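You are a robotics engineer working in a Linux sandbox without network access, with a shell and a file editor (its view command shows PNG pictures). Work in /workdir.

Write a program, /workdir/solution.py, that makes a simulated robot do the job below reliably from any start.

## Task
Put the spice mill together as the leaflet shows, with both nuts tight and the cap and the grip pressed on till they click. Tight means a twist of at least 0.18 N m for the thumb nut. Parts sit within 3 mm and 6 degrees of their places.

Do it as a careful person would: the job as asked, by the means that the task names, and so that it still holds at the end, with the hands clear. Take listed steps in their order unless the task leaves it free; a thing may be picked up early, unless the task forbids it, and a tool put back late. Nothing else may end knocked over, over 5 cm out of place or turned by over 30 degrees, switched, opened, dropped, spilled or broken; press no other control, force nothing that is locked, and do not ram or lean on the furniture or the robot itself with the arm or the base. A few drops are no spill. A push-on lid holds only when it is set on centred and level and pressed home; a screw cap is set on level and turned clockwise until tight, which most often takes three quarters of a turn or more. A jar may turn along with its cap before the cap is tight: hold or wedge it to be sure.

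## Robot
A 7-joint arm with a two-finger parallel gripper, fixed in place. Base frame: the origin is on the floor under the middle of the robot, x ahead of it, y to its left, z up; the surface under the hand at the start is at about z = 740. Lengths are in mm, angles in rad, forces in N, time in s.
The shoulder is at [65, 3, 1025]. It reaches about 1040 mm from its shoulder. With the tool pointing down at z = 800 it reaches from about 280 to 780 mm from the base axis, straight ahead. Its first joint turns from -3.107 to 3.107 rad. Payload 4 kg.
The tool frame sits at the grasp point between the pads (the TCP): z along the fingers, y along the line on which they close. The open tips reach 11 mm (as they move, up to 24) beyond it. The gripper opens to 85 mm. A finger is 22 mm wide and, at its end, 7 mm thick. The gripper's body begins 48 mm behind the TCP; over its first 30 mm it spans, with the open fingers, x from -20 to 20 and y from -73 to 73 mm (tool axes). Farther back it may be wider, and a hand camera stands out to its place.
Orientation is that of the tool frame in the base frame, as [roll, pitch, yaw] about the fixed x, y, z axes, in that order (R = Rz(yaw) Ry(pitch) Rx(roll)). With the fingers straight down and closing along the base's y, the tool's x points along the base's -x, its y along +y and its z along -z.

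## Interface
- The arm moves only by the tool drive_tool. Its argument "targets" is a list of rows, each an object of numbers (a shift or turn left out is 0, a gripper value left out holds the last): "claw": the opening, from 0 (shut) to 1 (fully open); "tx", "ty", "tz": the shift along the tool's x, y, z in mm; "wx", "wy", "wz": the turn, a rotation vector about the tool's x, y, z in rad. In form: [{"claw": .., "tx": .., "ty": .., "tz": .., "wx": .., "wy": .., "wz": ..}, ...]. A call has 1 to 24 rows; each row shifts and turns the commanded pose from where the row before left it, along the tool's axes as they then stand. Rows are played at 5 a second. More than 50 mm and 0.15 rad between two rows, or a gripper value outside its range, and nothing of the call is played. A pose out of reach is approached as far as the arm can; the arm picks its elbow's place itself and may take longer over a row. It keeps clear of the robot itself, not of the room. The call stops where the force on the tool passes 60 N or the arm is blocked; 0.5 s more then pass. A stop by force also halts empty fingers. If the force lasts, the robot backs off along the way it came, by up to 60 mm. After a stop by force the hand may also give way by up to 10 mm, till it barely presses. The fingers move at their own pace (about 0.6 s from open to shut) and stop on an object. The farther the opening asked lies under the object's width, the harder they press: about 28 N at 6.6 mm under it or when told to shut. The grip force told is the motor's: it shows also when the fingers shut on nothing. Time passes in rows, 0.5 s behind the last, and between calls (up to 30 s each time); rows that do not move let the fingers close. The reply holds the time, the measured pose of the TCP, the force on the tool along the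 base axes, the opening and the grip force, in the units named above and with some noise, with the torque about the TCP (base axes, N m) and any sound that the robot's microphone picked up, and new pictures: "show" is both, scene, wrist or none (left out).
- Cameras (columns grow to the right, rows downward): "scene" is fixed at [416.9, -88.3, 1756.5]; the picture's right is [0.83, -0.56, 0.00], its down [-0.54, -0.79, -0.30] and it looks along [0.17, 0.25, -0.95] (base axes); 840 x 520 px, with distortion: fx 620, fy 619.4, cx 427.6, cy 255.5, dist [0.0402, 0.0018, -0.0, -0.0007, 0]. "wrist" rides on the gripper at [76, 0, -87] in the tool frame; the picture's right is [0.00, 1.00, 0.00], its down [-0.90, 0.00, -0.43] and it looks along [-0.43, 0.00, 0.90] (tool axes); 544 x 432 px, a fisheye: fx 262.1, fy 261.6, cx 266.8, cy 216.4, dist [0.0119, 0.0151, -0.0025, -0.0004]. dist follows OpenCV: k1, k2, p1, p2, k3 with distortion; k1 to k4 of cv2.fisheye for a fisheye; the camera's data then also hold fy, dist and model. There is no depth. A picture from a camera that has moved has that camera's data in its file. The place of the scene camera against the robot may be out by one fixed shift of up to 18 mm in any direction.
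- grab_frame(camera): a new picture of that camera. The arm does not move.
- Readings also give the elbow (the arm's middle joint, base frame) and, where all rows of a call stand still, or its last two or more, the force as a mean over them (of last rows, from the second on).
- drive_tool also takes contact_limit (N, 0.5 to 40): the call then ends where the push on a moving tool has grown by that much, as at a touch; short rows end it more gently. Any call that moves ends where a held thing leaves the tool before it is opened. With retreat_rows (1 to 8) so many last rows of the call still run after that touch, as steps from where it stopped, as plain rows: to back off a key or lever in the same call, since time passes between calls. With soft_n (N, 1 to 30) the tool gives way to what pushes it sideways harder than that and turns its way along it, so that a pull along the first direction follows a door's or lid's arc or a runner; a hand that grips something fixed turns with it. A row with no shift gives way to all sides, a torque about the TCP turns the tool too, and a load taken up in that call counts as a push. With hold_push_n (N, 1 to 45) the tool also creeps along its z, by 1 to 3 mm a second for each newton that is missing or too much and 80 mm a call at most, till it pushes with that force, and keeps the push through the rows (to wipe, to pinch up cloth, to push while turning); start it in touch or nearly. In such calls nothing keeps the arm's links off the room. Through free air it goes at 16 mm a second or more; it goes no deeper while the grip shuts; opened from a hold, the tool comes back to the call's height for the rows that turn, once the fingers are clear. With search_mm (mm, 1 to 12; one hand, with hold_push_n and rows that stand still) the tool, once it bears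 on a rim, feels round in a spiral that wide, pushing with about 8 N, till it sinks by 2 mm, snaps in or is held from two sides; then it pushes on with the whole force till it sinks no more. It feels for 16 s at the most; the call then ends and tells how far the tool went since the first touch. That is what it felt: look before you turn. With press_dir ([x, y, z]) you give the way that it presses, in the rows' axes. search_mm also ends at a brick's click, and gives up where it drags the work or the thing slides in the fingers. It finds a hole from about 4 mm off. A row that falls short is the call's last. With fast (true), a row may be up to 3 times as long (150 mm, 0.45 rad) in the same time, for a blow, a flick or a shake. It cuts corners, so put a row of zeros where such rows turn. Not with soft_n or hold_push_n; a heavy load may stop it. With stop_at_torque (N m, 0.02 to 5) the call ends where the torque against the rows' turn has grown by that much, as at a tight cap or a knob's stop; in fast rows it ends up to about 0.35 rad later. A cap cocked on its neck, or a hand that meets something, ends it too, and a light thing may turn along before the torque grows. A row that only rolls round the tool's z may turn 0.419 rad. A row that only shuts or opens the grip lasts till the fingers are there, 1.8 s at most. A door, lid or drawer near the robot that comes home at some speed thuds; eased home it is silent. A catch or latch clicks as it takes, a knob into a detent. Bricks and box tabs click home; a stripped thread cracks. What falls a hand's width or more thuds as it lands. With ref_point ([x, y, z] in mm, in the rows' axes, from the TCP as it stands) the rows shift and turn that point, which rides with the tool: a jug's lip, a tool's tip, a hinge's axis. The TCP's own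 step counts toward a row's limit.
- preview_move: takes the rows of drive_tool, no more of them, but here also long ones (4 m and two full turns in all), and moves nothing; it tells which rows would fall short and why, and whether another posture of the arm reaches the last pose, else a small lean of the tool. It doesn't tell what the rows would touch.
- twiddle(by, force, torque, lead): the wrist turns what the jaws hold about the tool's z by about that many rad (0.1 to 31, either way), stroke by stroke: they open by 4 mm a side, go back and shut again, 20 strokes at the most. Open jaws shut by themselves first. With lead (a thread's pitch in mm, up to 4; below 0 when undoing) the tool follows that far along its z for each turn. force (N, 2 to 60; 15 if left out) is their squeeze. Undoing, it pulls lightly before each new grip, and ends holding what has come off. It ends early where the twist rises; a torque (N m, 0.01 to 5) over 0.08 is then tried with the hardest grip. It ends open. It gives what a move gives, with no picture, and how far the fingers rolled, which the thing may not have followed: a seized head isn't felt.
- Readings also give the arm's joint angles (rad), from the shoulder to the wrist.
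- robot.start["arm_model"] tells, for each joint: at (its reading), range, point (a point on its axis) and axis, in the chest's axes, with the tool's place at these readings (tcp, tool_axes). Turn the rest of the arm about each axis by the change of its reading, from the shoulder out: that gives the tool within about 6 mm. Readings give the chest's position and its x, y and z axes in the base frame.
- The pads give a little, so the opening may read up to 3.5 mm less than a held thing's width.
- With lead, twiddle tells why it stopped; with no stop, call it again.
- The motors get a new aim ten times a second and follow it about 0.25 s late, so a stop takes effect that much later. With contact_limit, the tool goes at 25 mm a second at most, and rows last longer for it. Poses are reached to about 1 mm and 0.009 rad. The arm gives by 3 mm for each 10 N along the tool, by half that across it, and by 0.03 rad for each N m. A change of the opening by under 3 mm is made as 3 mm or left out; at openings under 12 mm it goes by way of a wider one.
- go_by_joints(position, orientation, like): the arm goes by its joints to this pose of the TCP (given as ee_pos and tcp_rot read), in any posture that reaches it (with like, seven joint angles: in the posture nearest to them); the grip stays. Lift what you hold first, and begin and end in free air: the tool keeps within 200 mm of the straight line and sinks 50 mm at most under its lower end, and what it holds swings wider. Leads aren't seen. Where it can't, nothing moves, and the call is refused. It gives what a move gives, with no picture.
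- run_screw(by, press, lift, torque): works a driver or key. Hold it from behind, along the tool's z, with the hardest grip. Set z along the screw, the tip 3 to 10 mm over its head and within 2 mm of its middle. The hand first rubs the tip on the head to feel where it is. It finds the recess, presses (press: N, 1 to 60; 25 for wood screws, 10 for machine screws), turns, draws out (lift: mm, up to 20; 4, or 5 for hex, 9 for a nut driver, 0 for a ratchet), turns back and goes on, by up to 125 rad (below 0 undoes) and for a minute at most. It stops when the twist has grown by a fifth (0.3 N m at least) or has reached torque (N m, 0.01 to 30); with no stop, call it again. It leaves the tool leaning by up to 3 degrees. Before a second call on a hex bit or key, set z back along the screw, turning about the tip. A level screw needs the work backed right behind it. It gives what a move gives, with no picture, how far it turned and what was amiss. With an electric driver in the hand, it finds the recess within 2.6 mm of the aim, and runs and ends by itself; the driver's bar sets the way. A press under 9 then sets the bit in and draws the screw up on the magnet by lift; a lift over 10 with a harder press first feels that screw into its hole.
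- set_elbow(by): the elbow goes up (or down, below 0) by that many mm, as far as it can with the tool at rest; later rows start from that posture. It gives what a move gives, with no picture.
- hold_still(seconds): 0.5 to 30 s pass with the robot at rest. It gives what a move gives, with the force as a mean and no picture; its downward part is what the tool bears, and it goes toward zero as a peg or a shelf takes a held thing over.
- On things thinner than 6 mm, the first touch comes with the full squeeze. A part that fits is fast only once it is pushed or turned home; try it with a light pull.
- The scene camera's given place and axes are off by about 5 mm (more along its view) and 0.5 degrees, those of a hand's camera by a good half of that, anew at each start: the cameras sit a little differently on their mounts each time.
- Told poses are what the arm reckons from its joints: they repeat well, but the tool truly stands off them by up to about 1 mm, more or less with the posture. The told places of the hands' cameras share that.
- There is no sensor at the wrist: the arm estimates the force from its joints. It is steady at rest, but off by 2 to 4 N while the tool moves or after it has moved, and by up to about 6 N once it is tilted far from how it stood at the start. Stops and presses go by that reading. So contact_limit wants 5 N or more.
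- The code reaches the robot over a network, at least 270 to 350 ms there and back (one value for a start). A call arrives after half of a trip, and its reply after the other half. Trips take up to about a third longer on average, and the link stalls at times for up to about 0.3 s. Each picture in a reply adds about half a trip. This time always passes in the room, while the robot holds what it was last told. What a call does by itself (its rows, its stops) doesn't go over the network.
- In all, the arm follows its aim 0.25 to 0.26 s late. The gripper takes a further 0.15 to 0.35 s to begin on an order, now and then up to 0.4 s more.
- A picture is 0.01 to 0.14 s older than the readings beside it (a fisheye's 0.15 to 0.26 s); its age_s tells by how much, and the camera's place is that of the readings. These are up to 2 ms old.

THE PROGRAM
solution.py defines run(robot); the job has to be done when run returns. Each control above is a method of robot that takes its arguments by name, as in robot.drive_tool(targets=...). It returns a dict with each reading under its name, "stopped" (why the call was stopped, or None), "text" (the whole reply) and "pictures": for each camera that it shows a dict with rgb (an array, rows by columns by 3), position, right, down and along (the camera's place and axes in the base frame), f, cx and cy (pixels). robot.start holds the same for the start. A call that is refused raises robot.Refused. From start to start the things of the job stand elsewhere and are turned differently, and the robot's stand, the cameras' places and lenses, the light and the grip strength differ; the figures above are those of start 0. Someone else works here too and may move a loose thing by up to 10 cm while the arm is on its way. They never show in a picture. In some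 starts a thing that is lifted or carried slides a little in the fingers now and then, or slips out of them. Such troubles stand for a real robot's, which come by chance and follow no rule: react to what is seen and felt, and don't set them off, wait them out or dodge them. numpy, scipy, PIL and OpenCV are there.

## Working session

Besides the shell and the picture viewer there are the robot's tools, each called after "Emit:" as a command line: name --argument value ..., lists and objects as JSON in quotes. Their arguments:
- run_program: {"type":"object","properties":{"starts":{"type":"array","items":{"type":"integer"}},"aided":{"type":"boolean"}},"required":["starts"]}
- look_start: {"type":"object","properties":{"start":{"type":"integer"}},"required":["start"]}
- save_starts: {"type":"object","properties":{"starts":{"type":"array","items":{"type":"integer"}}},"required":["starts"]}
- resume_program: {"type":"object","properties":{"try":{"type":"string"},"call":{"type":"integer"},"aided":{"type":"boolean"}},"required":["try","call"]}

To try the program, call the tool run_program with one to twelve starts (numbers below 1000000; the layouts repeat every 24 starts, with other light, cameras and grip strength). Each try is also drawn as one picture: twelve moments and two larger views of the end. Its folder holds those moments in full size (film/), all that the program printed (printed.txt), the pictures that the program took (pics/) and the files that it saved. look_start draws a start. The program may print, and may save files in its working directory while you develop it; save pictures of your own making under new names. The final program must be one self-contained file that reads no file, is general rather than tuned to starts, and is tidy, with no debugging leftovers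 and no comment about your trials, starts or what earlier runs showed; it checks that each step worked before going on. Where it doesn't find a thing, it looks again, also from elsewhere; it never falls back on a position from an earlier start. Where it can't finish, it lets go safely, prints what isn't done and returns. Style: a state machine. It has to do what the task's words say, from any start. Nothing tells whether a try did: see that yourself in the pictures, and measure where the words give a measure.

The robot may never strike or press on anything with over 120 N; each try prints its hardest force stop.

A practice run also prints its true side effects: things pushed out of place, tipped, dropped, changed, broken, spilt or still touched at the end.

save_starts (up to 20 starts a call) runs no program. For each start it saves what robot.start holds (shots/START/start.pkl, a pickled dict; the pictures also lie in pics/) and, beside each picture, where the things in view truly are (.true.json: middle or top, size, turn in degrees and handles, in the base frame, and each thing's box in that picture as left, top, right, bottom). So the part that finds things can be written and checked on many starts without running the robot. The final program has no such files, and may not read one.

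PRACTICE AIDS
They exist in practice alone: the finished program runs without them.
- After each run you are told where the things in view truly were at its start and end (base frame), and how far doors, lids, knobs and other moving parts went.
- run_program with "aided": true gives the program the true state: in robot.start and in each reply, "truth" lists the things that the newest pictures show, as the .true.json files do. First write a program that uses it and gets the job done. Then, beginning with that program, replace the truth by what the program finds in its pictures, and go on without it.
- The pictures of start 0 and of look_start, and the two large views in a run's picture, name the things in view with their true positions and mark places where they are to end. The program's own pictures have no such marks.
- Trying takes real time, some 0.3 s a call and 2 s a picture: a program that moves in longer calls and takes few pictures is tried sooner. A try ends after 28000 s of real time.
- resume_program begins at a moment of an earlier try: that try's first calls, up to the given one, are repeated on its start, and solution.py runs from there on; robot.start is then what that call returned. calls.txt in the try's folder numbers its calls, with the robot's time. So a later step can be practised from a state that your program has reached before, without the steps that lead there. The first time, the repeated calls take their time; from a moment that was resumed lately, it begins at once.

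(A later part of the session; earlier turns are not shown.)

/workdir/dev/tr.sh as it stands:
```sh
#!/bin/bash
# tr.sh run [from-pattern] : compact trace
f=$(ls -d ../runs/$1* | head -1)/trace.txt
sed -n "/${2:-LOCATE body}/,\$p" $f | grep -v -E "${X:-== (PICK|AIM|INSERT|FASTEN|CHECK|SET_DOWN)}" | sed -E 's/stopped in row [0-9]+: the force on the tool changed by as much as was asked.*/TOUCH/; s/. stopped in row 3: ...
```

```bash
cd /workdir/dev; X='== (PICK|AIM|INSERT|SCREW|PRESS|CHECK|SET_DOWN|REC)|leg|mill|close|grasp|stopped: ' W=420 ./tr.sh 014_start0 "LOCATE crank arm"
```

```text
[155] == LOCATE crank arm t=804 cpu=57
[156] square 17.73 0.66
[163] load [0.71 -0.65 -0.26] [0. -0. -0.] 0.75 (0.74, 0.56, 0.51, 0.36, 0.27)
[163] guide [0.57 -1.13 168.06] 179.87 0.62
[168] in 10.95 [0.88 -0.42 166.74] (1.40, -1.30, 1.20) TOUCH
[169] search [-1.9, -0.6, -9.8] SANK [1.1 -2.07 156.94]
[172] check [1.38 -2.58 156.08] 1.28 -0.10 0.58 (0.58, 0.49, 0.43, 0.36, 0.30, 0.30)
[172] == LOCATE spindle cap t=852 cpu=59
[180] load [0.32 -0.02 0.01] [0. -0.01 0. ] 0.80 (0.79, 0.74, 0.62, 0.11, 0.06)
[180] guide [0.63 -1.34 168.06] 179.86 0.53
[185] in 7.66 [0.44 -0.56 176.41] (-0.70, 3.00, 0.90) TOUCH
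[186] search [-2.6, -1.0, -8.1] SANK [0.87 -2.82 168.31]
[191] touch 2.82 ee_pos: [552.9, 88.9, 948.8] | ft_force: [0.3, -0.3, 0.5] | moment: [0.07, 0.07, 0.1] | opening: 0.0 | grip_force: 18.3 | TOUCH
[192] press 20 [1.64 1.14 1.28] mean force: [-2.58, -0.57, 17.36] | moment: [-0.02, 0.12, 0.11] | opening: 0.0 | grip_force: 18.3 | heard: snap
[193] press 30 [1.84 1.24 1.18] mean force: [-5.72, -1.18, 28.93] | moment: [-0.04, 0.21, 0.11] | opening: 0.0 | grip_force: 17.5
[194] press 40 [2.04 1.34 1.18] mean force: [-7.97, -1.13, 38.98] | moment: [-0.04, 0.29, 0.08] | opening: 0.0 | grip_force: 17.5
[196] SETBACK the arm did not get there
[198] == LOCATE spindle cap t=914 cpu=61
[198] == SURVEY spindle cap t=914 cpu=61
[199] search cap None
[200] search cap None
[201] search cap None
[202] search cap ([244. 58.51 748.5 ], 0.00, 3.14)
[203] search cap ([247.09 -386.93 748.5 ], 0.00, 3.14)
[204] search cap None
[205] search cap ([618.35 -16.49 748.94], 0.00, 1.57)
[206] search cap None
[207] search cap ([249.57 498.62 748.94], 0.00, 1.57)
[208] search cap ([771.48 638.46 748.5 ], 0.00, 3.14)
[209] search cap ([616.95 638.25 748.5 ], 0.00, 3.14)
[209] SETBACK it is nowhere in sight
[211] == LOCATE spindle cap t=958 cpu=68
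[211] == SURVEY spindle cap t=958 cpu=68
[212] search cap None
[213] search cap None
[214] search cap None
[215] search cap ([246.42 58.28 748.5 ], 0.00, 3.14)
[216] search cap ([247.14 -384.24 748.5 ], 0.00, 3.14)
[217] search cap None
[218] search cap ([621.8 -19.8 748.94], 0.00, 1.57)
[219] search cap None
[220] search cap ([250.98 499.66 748.93], 0.00, 1.57)
[221] search cap ([787.97 698.77 748.5 ], 0.00, 3.14)
[222] search cap ([616.81 638.01 748.5 ], 0.00, 3.14)
[222] SETBACK it is nowhere in sight
[224] == LOCATE spindle cap t=1003 cpu=74
[224] == SURVEY spindle cap t=1003 cpu=74
[225] search cap None
[226] search cap None
[227] search cap None
[228] search cap ([250.17 56.98 748.5 ], 0.00, 3.14)
[229] search cap ([246.89 -383.12 748.5 ], 0.00, 3.14)
[230] search cap None
[231] search cap ([621.54 -20.22 748.94], 0.00, 1.57)
[232] search cap None
[233] search cap None
[234] search cap ([797.32 683.66 748.5 ], 0.00, 3.14)
[235] search cap ([617.46 638.22 748.5 ], 0.00, 3.14)
[235] SETBACK it is nowhere in sight
[237] == LOCATE spindle cap t=1047 cpu=80
[237] == SURVEY spindle cap t=1047 cpu=80
[238] search cap None
[239] search cap None
[240] search cap None
[241] search cap ([249.63 -38.73 748.5 ], 0.00, 3.14)
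[242] search cap ([247.4 -383.1 748.5], 0.00, 3.14)
[243] search cap None
[244] search cap ([622.12 -19.83 748.94], 0.00, 1.57)
[245] search cap None
[246] search cap None
[247] search cap ([786.26 697.33 748.5 ], 0.00, 3.14)
[248] search cap ([628.4 676.06 748.93], 0.01, 1.57)
[248] SETBACK it is nowhere in sight
```

```bash
cd /workdir/dev && wc -l *.py && cat job.py
```

```text
   167 arm.py
   129 base.py
   186 bench.py
    36 col.py
    65 devtail.py
   124 dims.py
    12 e1.py
    42 e2.py
    29 e3.py
    21 e4.py
     4 ed.py
    18 fing.py
    31 fing2.py
   335 geo.py
   297 geo0.py
   574 job.py
    44 lib.py
    12 mk.py
    12 mont.py
    11 ov.py
   124 parts.py
    10 show.py
   324 sight.py
    11 t1.py
    30 t2.py
    12 t3.py
     6 t4.py
     6 t5.py
     5 t6.py
    13 t7.py
    22 t8.py
    17 t9.py
  2729 total


# ---------------------------------------------------------------- the job

# A step of the leaflet: the part, its seat on the body, the length of its straight way in, how far above the seat
# it stops until it is screwed or pressed home, the part that guides it, and the point of that part which it meets.
Step = collections.namedtuple('Step', 'name kind seat way_in proud guide mouth', defaults=(0, 'body', None))
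SPINDLE_TIP = (0, 0, 112)
STEPS = [
    Step('body', 'body', None, 0),
    Step('spice catcher', 'drawer', (0, -3, 13.8), 52),
    Step('deck', 'deck', (0, 0, 69.8), 34),
    Step('grinding ring', 'ring', (0, 0, 71.8), 10, 0, 'deck', (0, 0, 12)),
    Step('spindle', 'spindle', (0, 0, 56), 36),
    Step('hopper', 'hopper', (0, 0, 91.8), 85, 0, 'spindle', SPINDLE_TIP),
    Step('first thumb nut', 'nut', (-STUD, 0, 95.7), 8, 6),
    Step('second thumb nut', 'nut', (STUD, 0, 95.7), 8, 6),
    Step('hopper cover', 'cover', (0, 0, 135.8), 41, 0, 'spindle', SPINDLE_TIP),
    Step('red collar', 'collar', (0, 0, 145.8), 31, 0, 'spindle', SPINDLE_TIP),
    Step('crank arm', 'arm', (0, 0, 155.8), 21, 0, 'spindle', SPINDLE_TIP),
    Step('spindle cap', 'cap', (0, 0, 165.7), 11, 3, 'spindle', SPINDLE_TIP),
    Step('crank grip', 'grip', (CRANK, 0, 165.7), 13, 3, 'arm', (CRANK, 0, 19)),
]
SEARCH_ORDER = ['body', 'deck', 'hopper', 'drawer', 'ring', 'cover', 'arm', 'spindle', 'grip', 'nut', 'collar', 'cap']
STEEPEST = {'body': 0.0, 'nut': 0.0, 'cap': 0.31, 'grip': 0.31, 'spindle': 0.9}
SURE = 0.38
MOST_SETBACKS = 4


class State(enum.Enum):
    ORIENT = enum.auto()
    SURVEY = enum.auto()
    CALIBRATE = enum.auto()
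    LOCATE = enum.auto()
    PICK = enum.auto()
    SET_DOWN = enum.auto()
    AIM = enum.auto()
    INSERT = enum.auto()
    SCREW = enum.auto()
    PRESS = enum.auto()
    CHECK = enum.auto()
    RECOVER = enum.auto()
    FINISH = enum.auto()
    DONE = enum.auto()


class Job:
    """The state machine. Each state is the method of the same name, which returns the next state."""

    def __init__(self, robot):
        self.robot, self.arm, self.bench = robot, Arm(robot), Bench()
        self.state, self.failed, self.setbacks = State.ORIENT, None, collections.Counter()
        self.calibrated = False
        self.last_seen = None
        self.part, self.plan, self.held, self.staging = None, None, None, False
        self.place, self.seat, self.views, self.square = None, None, [], 0.0

    def run(self):
        while self.state is not State.DONE:
            trace(self)
            try:
                self.state = getattr(self, self.state.name.lower())()
            except (Setback, self.robot.Refused) as setback:
                print(f'{self.step.name}: {setback}')
                trace('SETBACK', setback)
                self.setbacks[self.step] += 1
                self.state, self.failed = State.RECOVER, self.state

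    # ------------------------------------------------------------ what is known

    @property
    def step(self):
        return STEPS[min(len(self.bench.mill), len(STEPS) - 1)]

    @property
    def body(self):
        return self.bench.mill[0].pose

    @property
    def way(self):
        """The direction in which the step's part goes in."""
        return self.body.R[:, 1] if self.step.kind == 'drawer' else -UP

    def missing(self):
        wanted = collections.Counter(step.kind for step in STEPS)
        wanted.subtract(t.kind for t in self.bench.things())
        return [kind for kind in SEARCH_ORDER for _ in range(wanted[kind])]

    def load(self, tool=None):
        return Thing(self.step.kind, (tool or self.arm.pose) @ self.held)

    def holding(self):
        return self.held is not None and self.arm.reading['opening'] > self.plan.grasp.hold.width - 5

    def insist_on_load(self):
        if not self.holding():
            raise Setback('it has slipped out of the fingers')

    # ------------------------------------------------------------ moving about

    def travel(self, goal, **options):
        """Go to a pose over whatever stands in between; a load is kept as low as it can be."""
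        arm, bench = self.arm, self.bench
        points = bench.points()
        bulks = [(hand_shape(85 if self.held is None else arm.opening), Pose())]
        if self.held is not None:
            shape = SHAPES[self.step.kind]
            bulks.append((Boxes(shape.lo, shape.hi), self.held))

        def raised(pose, z):
            return arm.drawn_in(pose.shifted(UP * (z - pose.p[2])))

        def clear_height(pose, lowest):
            return next((z for z in lowest + np.arange(0, 300, 12)
                         if all(bench.room(bulk, raised(pose, z) @ place, points) > 11 for bulk, place in bulks)),
                        lowest + 300)

        line = [arm.aim] + arm.path([arm.aim, raised(goal, arm.aim.p[2])], 22)
        ends = arm.aim.p[2], goal.p[2]
        z = np.array([clear_height(pose, max(ends) if self.held is None else min(ends)) for pose in line])
        z[0], z[-1] = max(z[0], ends[0]), max(z[-1], ends[1])
        z = np.max([z, np.r_[z[1:], z[-1]], np.r_[z[0], z[:-1]]], axis=0)
        z = np.minimum(np.maximum.accumulate(z), np.maximum.accumulate(z[::-1])[::-1])
        if self.held is None:
            line, z = [line[0], line[-1]], [z.max()] * 2
        corners = [arm.aim] + [raised(pose, height) for pose, height in zip(line, z)] + [goal]
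        arm.run([arm.drawn_in(pose) for pose in arm.path(corners, 45 if self.held is None else 25)], **options)

    def look_from(self, pose, opening=None):
        self.travel(pose, opening=opening, still=2, show='wrist')
        return self.arm.view()

    def vantage(self, target, distances, towards, roll=0.0):
        """A picture of a target from the first of the given distances and leans that is in reach and has room."""
        arm, points = self.arm, self.bench.points()
        poses = [arm.viewpoint(target, distance, np.cross(toward, UP), roll) for distance in distances for toward in towards]
        clear = (p for p in poses if arm.reaches(p) and self.bench.room(hand_shape(85), p, points) > 19)
        pose = next(clear, None)
        return pose and self.look_from(pose, 85 if self.held is None else None)

    def overview(self, place):
        """A picture from well above a place on the table."""
        arm = self.arm
        out = level(arm.azimuth(place))
        target = np.array([*place[:2], TABLE]) - 70 * out
        return (self.vantage(target, (285, 320, 360), [lean * out for lean in (0.44, 0.2, 0.0, 0.6)])
                or self.look_from(arm.drawn_in(arm.viewpoint(target, 380, np.zeros(3), 0.0)), 85))

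    def release(self, back=45):
        arm = self.arm
        arm.grip(self.plan.opening)
        self.held = None
        arm.go(backed_off(arm.aim, back), step=15, still=2, show='wrist')

    # ------------------------------------------------------------ states

    def orient(self):
        """Find the trays in the scene camera's picture and take an elbow-up posture between them."""
        arm, bench = self.arm, self.bench
        picture = self.robot.start['pictures']['scene']
        for aside in (0.0, -0.9, 0.9, 0.0):
            view, blank = View(picture), Bench()
            for kind in ('teal tray', 'blue tray'):
                tray_ = blank.search(view, kind, rests(kind), arm.shoulder, 880)
                if tray_ and tray_.match > max(0.15, bench.trays[kind].match if kind in bench.trays else 0):
                    bench.trays[kind] = tray_
            found = len(bench.trays) == 2
            azimuth = arm.azimuth(bench.frame.p) if found else aside
            home = arm.posed(arm.shoulder + 400 * level(azimuth) - 20 * UP, np.zeros(3), 0.0)
            arm.call('go_by_joints', position=home.p.tolist(), like=[azimuth, 0.3, 0.0, 1.7, 0.0, 1.1, 0.0],
                     orientation=Rotation.from_matrix(home.R).as_euler('xyz').tolist())
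            trace('trays', [(t.pose.p, t.match) for t in bench.trays.values()])
            if found:
                return State.SURVEY
            picture = self.robot.grab_frame(camera='scene')['pictures']['scene']
        raise Setback('the trays are not in sight')

    def survey(self):
        """Look over the table until every part that is still loose has been seen."""
        bench = self.bench
        teal, blue = bench.trays['teal tray'], bench.trays['blue tray']
        further = list(bench.frame([[x, y, 0] for x in (-250, -20) for y in (-480, -240, 0, 240, 480)]))
        if self.calibrated:
            further.sort(key=lambda p: np.linalg.norm(p - self.last_seen))
            rounds = [[p] for p in [self.last_seen] + further]
        else:
            further.sort(key=lambda p: np.linalg.norm(p - blue.pose.p))
            rounds = [[teal.pose.p, bench.frame.p, blue.pose.p]] + [[p] for p in further[1:]]
        for number, spots in enumerate(rounds):
            views = [self.overview(p) for p in spots]
            self.views += views * (not self.calibrated)
            if len(views) > 1:
                for tray_, view in ((teal, views[0]), (blue, views[2])):
                    bench.trays[tray_.kind] = bench.search(view, tray_.kind, rests(tray_.kind), tray_.middle, 80) or tray_
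            for kind in self.missing():
                ways = rests(kind) if self.calibrated else rests(kind)[:2 if kind == 'grip' else 1]
                fits = [bench.search(view, kind, ways, view.place.p, 280) for view in views]
                best = max(filter(None, fits), key=lambda t: t.match, default=None)
                trace('search', kind, best and (best.middle, best.match, best.pose.tilt))
                if best and best.match > SURE:
                    bench.loose.append(best)
            wanted = [kind for kind in self.missing() if kind == self.step.kind or number < 3]
            if not wanted:
                return State.LOCATE if self.calibrated else State.CALIBRATE
        raise Setback('it is nowhere in sight')

    def calibrate(self):
        """Look at the body from all sides, to tell its front from its back and to place the camera on its mount."""
        arm, bench = self.arm, self.bench
        body = next(t for t in bench.loose if t.kind == 'body')
        others, target = bench.things(but=body), body.pose((0, 0, 55))
        out = level(arm.azimuth(target))
        side = np.cross(UP, out)
        round_trip = (-2.2, -0.3 * out), (-1.2, 0.3 * side), (0.0, 0.45 * out), (1.2, -0.3 * side), (2.2, 0.15 * out)
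        views = [self.vantage(target, (195, 220, 250), [toward + extra * out for extra in (0, 0.15, 0.3, 0.5)], roll)
                 for roll, toward in round_trip]
        views = [view for view in views if view]
        body = facing_front(views, body)
        arm.mount, found = fit_mount(views, body.at(upright([*body.pose.p[:2], TABLE], body.pose.yaw)), others)
        trace('mount', len(views), arm.mount.p, turn_of(arm.mount.R) * 1000, found.pose.p, math.degrees(found.pose.yaw), found.match)
        if found.match < SURE:
            bench.loose = others
            raise Setback('it is not where it was seen')
        for view in self.views:
            view.place = view.told @ arm.mount

        def refit(thing, floor):
            thing = resting(thing.kind, thing.pose.R, thing.middle, floor)
            view = min(self.views, key=lambda v: np.linalg.norm(v.place.p - thing.middle))
            better = spot(view, [thing], 8, keep=1)[0]
            return better if better.match > 0.25 else thing

        bench.trays = {kind: refit(t, TABLE) for kind, t in bench.trays.items()}
        bench.loose = [found] + [refit(t, bench.floor_at(t.middle)) for t in others]
        trace('bench', [(t.kind, t.middle, round(t.match, 2)) for t in [*bench.trays.values(), *bench.loose]])
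        self.calibrated = True
        return State.LOCATE

    def workplaces(self, body):
        """Free places for the body within easy reach, its front towards the robot; the best first."""
        arm, bench = self.arm, self.bench
        footprint = Boxes([(-95, -55, 0), (-60, -135, 0)], [(95, 55, 200), (60, -55, 200)])
        rims = np.vstack([t.pose(t.shape.edge_points) for t in bench.trays.values()])
        parts = np.vstack([t.points for t in bench.things(but=body)])
        places = []
        for x, y, askew in itertools.product(range(-280, -60, 15), range(-120, 121, 15), (0, -0.3, 0.3)):
            p = bench.frame((x, y, 0))
            radius = np.linalg.norm((p - arm.shoulder)[:2])
            places.append((abs(radius - 500) + 0.3 * abs(y) + 150 * abs(askew),
                           upright(p, arm.azimuth(p) - math.pi / 2 + askew)))
        free = (pose for _, pose in sorted(places, key=lambda place: place[0])
                if footprint.gap(pose.inv()(rims)) > 15 and footprint.gap(pose.inv()(parts), 40) > 35)
        return list(itertools.islice(free, 1))

    def staging_spots(self, part):
        """A few free spots near a part where it can be put down and taken up again."""
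        bench = self.bench
        points = bench.points(but=part)[:, :2]
        spots = []
        for p in sorted(bench.grid(part.middle, 450, 25), key=lambda p: np.linalg.norm(p - part.middle)):
            x, y, _ = bench.frame.inv()(p)
            if (420 < np.linalg.norm((p - self.arm.shoulder)[:2]) < 620 and x > -310 and abs(y) < 400
                    and all(np.linalg.norm(p - q) > 90 for q in spots)
                    and np.linalg.norm(points - p[:2], axis=1).min() > part.shape.radius + 35):
                spots.append(p)
        return spots[:4]

    def choose_plan(self, part):
        """Plan to take a part straight to its seat, else to stand it up nearer, else to lay it down more handily."""
        arm, bench, kind = self.arm, self.bench, part.kind
        if kind == 'body':
            return plan_move(arm, bench, part, self.workplaces(part), 0.6, HOLDS[kind]), True
        for yaw in (self.square, self.square - math.copysign(math.pi / 2, self.square)) if kind == 'arm' else (0,):
            seats = alike(kind, self.body @ upright(self.step.seat, yaw))
            holds = HOLDS[kind][:1] if kind == 'arm' else HOLDS[kind]
            plan = plan_move(arm, bench, part, seats, STEEPEST.get(kind, 0.6) + 0.02, holds)
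            if plan:
                return plan, False
        spots = self.staging_spots(part)
        standing, lying = [], []
        for p in spots:
            standing.append([resting(kind, turn(UP * a), p, p[2]).pose for a in np.arange(24) * math.pi / 12 + part.pose.yaw])
< truncated lines 317-328 >
...elf.bench
        part = next((t for t in bench.loose if t.kind == self.step.kind), None)
        if part is None:
            return State.SURVEY
        self.last_seen = part.middle
        if part.kind == 'arm':
            self.read_square()
        for _ in range(3):
            self.plan, self.staging = self.choose_plan(part)
            if self.plan is None:
                bench.loose.remove(part)
                raise Setback('there is no way to take it')
            view = self.look_from(backed_off(self.plan.grasp.tool, 55), 85)
            bench.loose.remove(part)
            fits = spot(view, [part] + headings(view, part, 0.3), 12, bench.things())[:1]
            if self.setbacks[self.step]:
                fits += filter(None, [bench.search(view, part.kind, rests(part.kind), part.middle, 45)])
            found = likeliest(view, fits, bench.things())
            if 0.6 < found.pose.tilt < 2.5:
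                found = fit([view], found, (20, 20, 0.8, 0.1, 0.1, 0.5), bench.things())
            elif part.kind == 'spindle' and not self.setbacks[self.step]:
                found.pose = upright(found.pose.p, bench.trays['teal tray'].pose.yaw)
            trace('close', found.middle, found.middle - part.middle, math.degrees(found.pose.yaw), math.degrees(found.pose.tilt), found.match)
            if found.match < SURE:
                print(f'{self.step.name}: it is not where it was, looking for it')
                self.setbacks[self.step] += 0.5
                return State.SURVEY
            bench.loose.insert(0, found)
            if np.linalg.norm(found.middle - part.middle) < 6 and abs(found.pose.tilt - part.pose.tilt) < 0.5:
                self.part = found
                return State.PICK
            part = found
        raise Setback('it does not stay in one place')

    def pick(self):
        arm, bench, part = self.arm, self.bench, self.part
        self.plan, self.staging = self.choose_plan(part)
        if self.plan is None:
            raise Setback('there is no way to take it')
        grasp, opening, _ = self.plan
        trace('grasp', grasp.tool.p, arm.lean_and_roll(grasp.tool), opening, self.staging, arm.lean_and_roll(self.plan.goal @ grasp.held.inv()))
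        self.travel(backed_off(grasp.tool, 45), opening=opening, still=1)
        if not arm.approach(grasp.tool, grasp.tool.R[:, 2], (8, 0)):
            raise Setback('something is in the way of the fingers')
        error = grasp.tool.R.T @ (grasp.tool.p - arm.pose.p) * (1, 0, 1)
        bench.loose.remove(part)
        arm.grip(0)
        trace('closed', error, arm.reading['opening'], arm.reading['grip_force'], arm.reading['ft_force'])
        if not -5 < arm.reading['opening'] - grasp.hold.width < 2.5:
            raise Setback('the fingers did not close on it')
        self.held = grasp.held.shifted(error)
        if not self.staging:
            self.place = self.body.inv() @ self.plan.goal
        arm.go(arm.drawn_in(arm.aim.shifted(UP * (38 if part.kind == 'spindle' else 28))), step=10)
        return State.SET_DOWN if self.staging else State.AIM

    def see_load(self, view):
        """Measure how the part sits in the fingers; a part that has slid has gone downwards or tipped."""
        self.insist_on_load()
        expected, y = self.load(view.tool), view.tool.R[:, 1]
        pinch = view.tool((0, 0, tip_reach(self.arm.opening) - self.plan.grasp.hold.depth))
        down = unit(y * y[2] - UP)
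        axes = np.array([np.cross(y, down), y, down]).T

        def trial(sunk, tipped):
            return expected.at(expected.pose.turned(y * tipped, pinch).shifted(down * sunk))

        def merit(seed, slack):
            found = fit([view], seed, slack, axes=axes, pivot=pinch)
            sideways, _, sunk = ((found.pose @ expected.pose.inv())(pinch) - pinch) @ axes
            return found.match - min(0.03 * sideways ** 2, 0.12) - 0.03 * (abs(sunk) > 0.6), found

        trials = [merit(trial(sunk, 0), (1.0, 0.6, 0.12, 0.008, 0.012, 0.008)) for sunk in (0, 1.5, 3, 5, 7.5)]
        if max(score for score, _ in trials) < 0.45:
            seeds = [trial(sunk, tipped) for sunk in (0, 3, 6, 9, 13) for tipped in np.arange(-7, 8) * 0.08]
            seeds = sorted(seeds, key=lambda t: -slide(view, t, 2)[0])[:6]
            trials += [(score - 0.05, t) for score, t in (merit(t, (2, 0.6, 1, 0.02, 0.08, 0.02)) for t in seeds)]
        found = max(trials, key=lambda t: t[0])[1]
        trace('load', view.tool.R.T @ (found.middle - expected.middle), view.tool.R.T @ turn_of(found.pose.R @ expected.pose.R.T), found.match, [s for s, _ in trials[:5]])
        if found.match < 0.25:
            raise Setback('it cannot be made out in the fingers')
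        self.held = view.tool.inv() @ found.pose

    def read_square(self):
        """Look straight down on the spindle to see how its square is turned."""
        R = self.arm.posed(self.body.p, np.zeros(3), 0.0).R
        view = self.look_from(Pose(self.body((0, 0, 235)) - R @ LENS, R), 85)
        collar = fit([view], self.bench.mill[-1], (2, 2, 0.1, 0.001, 0.001, 0.001), reaches=(10, 6, 3, 2))
        self.square = wrap(square_heading(view, collar.pose((0, 0, 17))) - self.body.yaw, math.pi / 2)
        trace('square', math.degrees(self.square), collar.match)

    def see_mill(self, view, *hiders):
        """Measure where the body stands and move the parts on it along; if it has been moved, find it again."""
        bench = self.bench

        def shifted(old, new):
            return [t.at(new.pose @ old.pose.inv() @ t.pose) for t in bench.mill]

        def refit(mill):
            return fit([view], mill[0], (3, 3, 0.2, 0.001, 0.001, 0.03), mill[1:] + list(hiders))

        found = refit(bench.mill)
        trace('mill', found.pose.p, found.pose.p - self.body.p, math.degrees(found.pose.yaw - self.body.yaw), found.match)
        if found.match < 0.45:
            top = bench.mill[2 if len(bench.mill) > 2 else 0]
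            seeds = [t for x, y in itertools.product(range(-100, 101, 50), repeat=2)
                     for t in headings(view, top.at(top.pose.shifted((x, y, 0))), 0.8)]
            found = max([found] + [refit(shifted(top, t)) for t in spot(view, seeds, 30, hiders)], key=lambda t: t.match)
            trace('mill again', found.pose.p, found.match)
        if found.match < 0.3:
            raise Setback('the mill cannot be made out')
        moved = np.linalg.norm(found.points - bench.mill[0].points, axis=1).max()
        bench.mill = shifted(bench.mill[0], found)
        return moved

    def set_down(self):
        """Put the part on the table: the body where the work is done, any other part to take it up anew."""
        arm, bench, kind = self.arm, self.bench, self.step.kind
        goal = self.plan.goal
        self.see_load(self.look_from(goal.shifted(UP * 25) @ self.held.inv()))
        tool = goal @ self.held.inv()
        arm.go(tool.shifted(UP * 10), step=10, still=1)
        short = arm.feel(tool.shifted(-UP * 6), 8 if kind != 'body' else 12, 1.2, enough=8)
        trace('down', short, arm.reading['ft_force'])
        placed = self.load()
        placed = resting(kind, goal.R, placed.middle, bench.floor_at(placed.middle))
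        self.release()
        if kind != 'body':
            bench.loose.insert(0, placed)
            return State.LOCATE
        found = spot(arm.view(), [placed], 10, bench.things())[0]
        trace('body', found.pose.p, found.pose.p - placed.pose.p, found.match)
        if found.match < SURE:
            raise Setback('it is not where it was put')
        bench.mill.append(found)
        return State.LOCATE

    def aim(self):
        """Bring the part beside its seat and measure both in one picture."""
        bench, step = self.bench, self.step
        aside = UP * 12 if step.kind == 'drawer' else self.body.R[:, 1] * -50
        hover = (self.body @ self.place).shifted(aside - self.way * (step.way_in + 12))
        view = self.look_from(hover @ self.held.inv())
        self.see_load(view)
        if self.see_mill(view, self.load(view.tool)) > 8:
            raise Setback('the mill has been moved')
        self.seat = self.body @ self.place
        if step.guide != 'body':
            index = next(k for k, t in enumerate(bench.mill) if t.kind == step.guide)
            guide = bench.mill[index]
            slack = (0.4, 0.4, 0.3, 0.015, 0.015, 0.01) if step.guide == 'spindle' else (1, 1, 0.3, 0.005, 0.005, 0.05)
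            found = fit([view], guide, slack, bench.things(but=guide) + [self.load(view.tool)], pivot=guide.pose.p)
            offset = (found.pose(step.mouth) - self.seat.p) * (1, 1, 0)
            trace('guide', self.body.inv()(found.pose(step.mouth)), math.degrees(found.pose.yaw - self.body.yaw), found.match)
            if found.match > 0.25:
                bench.mill[index] = found
                self.seat = self.seat.shifted(offset)
        return State.INSERT

    def insert(self):
        """Feel the part along its way in; where it bears on a rim, feel round for the hole."""
        arm, step, way = self.arm, self.step, self.way
        sliding = step.kind == 'drawer'
        tool = self.seat.shifted(UP * sliding - way * step.proud) @ self.held.inv()
        left = step.way_in - step.proud
        if (arm.feel(tool.shifted(-way * (left + 12)), 9, 10) > 3 or not arm.approach(tool, way, (left + 7, left + 2))):
            raise Setback('something is in its way')
        if step.kind in ('hopper', 'spindle'):
            arm.approach(tool, way, (15,))
        beyond = 0 if sliding else 3.5
        enough = 1.5 if sliding else 2.0 if step.proud else 3.5
        for tries in itertools.count():
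            before, left = left + 9, arm.feel(tool.shifted(way * beyond), 7 if sliding else 9, 2.0, beyond + enough) - beyond
            trace('in', left, self.body.inv()(self.load().pose.p), arm.reading['ft_force'], arm.reading['stopped'])
            self.insist_on_load()
            if left < enough:
                break
            if tries == 3 or tries and before - 9 - left < 1.5:
                raise Setback('it does not go in')
            text = arm.call('drive_tool', targets=[STILL] * 3, hold_push_n=7, search_mm=4,
                            press_dir=(arm.aim.R.T @ way).tolist())
            trace('search', text[text.find('the tool went'):], self.body.inv()(self.load().pose.p))
            tool = arm.aim.shifted(way * ((tool.p - arm.aim.p) @ way))
            if (tool.p - arm.aim.p) @ way < enough:
                break
        if step.kind == 'nut':
            return State.SCREW
        if step.kind == 'arm':
            self.turn_crank()
        self.release()
        return State.PRESS if step.proud else State.CHECK

    def turn_crank(self):
        """Turn the arm to where the leaflet shows it, and a little beyond first, for the play on the square."""
        arm, hub = self.arm, self.load().pose.p
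        off = wrap(self.body.yaw - self.load().pose.yaw)
        if abs(off) > 0.03:
            start = arm.aim.shifted(UP * 0.5)
            angles = np.r_[np.linspace(0, off + math.copysign(0.14, off), 12), off]
            arm.run([start.turned(UP * a, hub) for a in angles], still=1)
        self.seat = upright(self.seat.p, self.body.yaw)

    def screw(self):
        """Run the nut down its stud until the twist is well above what counts as tight."""
        arm = self.arm
        rolled = 0.0
        while rolled < 80:
            text = arm.call('twiddle', by=31, force=15, torque=0.3, lead=1.0)
            rolled += arm.reading.get('fingers rolled', 15.123)
            trace('twiddle', rolled, text[text.find('moment'):], self.body.inv()(self.load().pose.p))
            if arm.reading['stopped']:
                break
        self.release()
        return State.CHECK

    def press(self):
        """Press the part down with the shut fingertips until it clicks."""
        arm, step = self.arm, self.step
        top = self.seat((0, 0, SHAPES[step.kind].hi[2]))
        tool = arm.posed(top + UP * tip_reach(0), np.zeros(3), arm.lean_and_roll(arm.aim)[1])
        arm.go(tool.shifted(UP * 20), opening=0, still=5)
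        arm.approach(tool, -UP, (12,))
        short = arm.feel(tool.shifted(-UP * 8), 7, 1.5, 20) - 8
        trace('touch', short, arm.reading['text'])
        for force in (20, 30, 40):
            text = arm.call('drive_tool', targets=[STILL] * 10, hold_push_n=force)
            trace('press', force, arm.pose.p - tool.p, text[text.find('mean force'):])
            if 'click' in text:
                break
        arm.go(tool.shifted(UP * 12), step=6)
        arm.go(tool.shifted(UP * 35), opening=60, still=4, show='wrist')
        return State.CHECK

    def check(self):
        """See whether the part sits in its place, sticks on its way there, or is gone."""
        bench, step = self.bench, self.step
        seated = Thing(step.kind, self.seat)
        view = None
        if step.kind == 'drawer':
            view = self.vantage(seated.pose((0, -35, 20)), (180, 210, 240), [a * self.way for a in (0.85, 0.7)])
        view = view or self.arm.view()
        self.see_mill(view, seated)
        fits = [fit([view], seated.at(self.seat.shifted(-self.way * out)), (0.8, 0.8, 0.8, 0.03, 0.03, 0.03), bench.mill)
                for out in np.arange(0, step.way_in + 4, 3)]
        found = max(fits, key=lambda t: t.match + 0.05 * (t is fits[0]))
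        trace('check', self.body.inv()(found.pose.p), math.degrees(found.pose.tilt), math.degrees(found.pose.yaw - self.body.yaw), found.match, [t.match for t in fits[:6]])
        if found.match < 0.3:
            self.last_seen = self.seat.p
            raise Setback('it is not on the mill')
        bench.mill.append(found)
        return State.LOCATE if len(bench.mill) < len(STEPS) else State.FINISH

    def recover(self):
        """Draw back from whatever went wrong and choose where to go on."""
        arm, bench = self.arm, self.bench
        arm.follow([], still=2, show='both')
        if self.setbacks[self.step] > MOST_SETBACKS:
            return State.DONE
        if self.holding():
            if self.staging:
                return State.SET_DOWN
            depth = (self.load().pose.p - (self.body @ self.place).p) @ self.way + self.step.way_in + 8
            if depth > 0:
                arm.follow(arm.path([arm.aim, arm.aim.shifted(-self.way * depth)], 5))
            return State.AIM
        if self.held is not None:
            self.last_seen, self.held = arm.pose.p, None
        if self.plan and arm.opening < self.plan.opening:
            arm.grip(self.plan.opening)
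        arm.follow(arm.path([arm.aim, arm.drawn_in(backed_off(arm.aim, 40))], 10))
        if self.failed is State.INSERT:
            return State.CHECK
        return State.ORIENT if len(bench.trays) < 2 else State.LOCATE if self.calibrated else State.SURVEY

    def finish(self):
        self.overview(self.body.p)
        return State.DONE


def run(robot):
    Job(robot).run()
```

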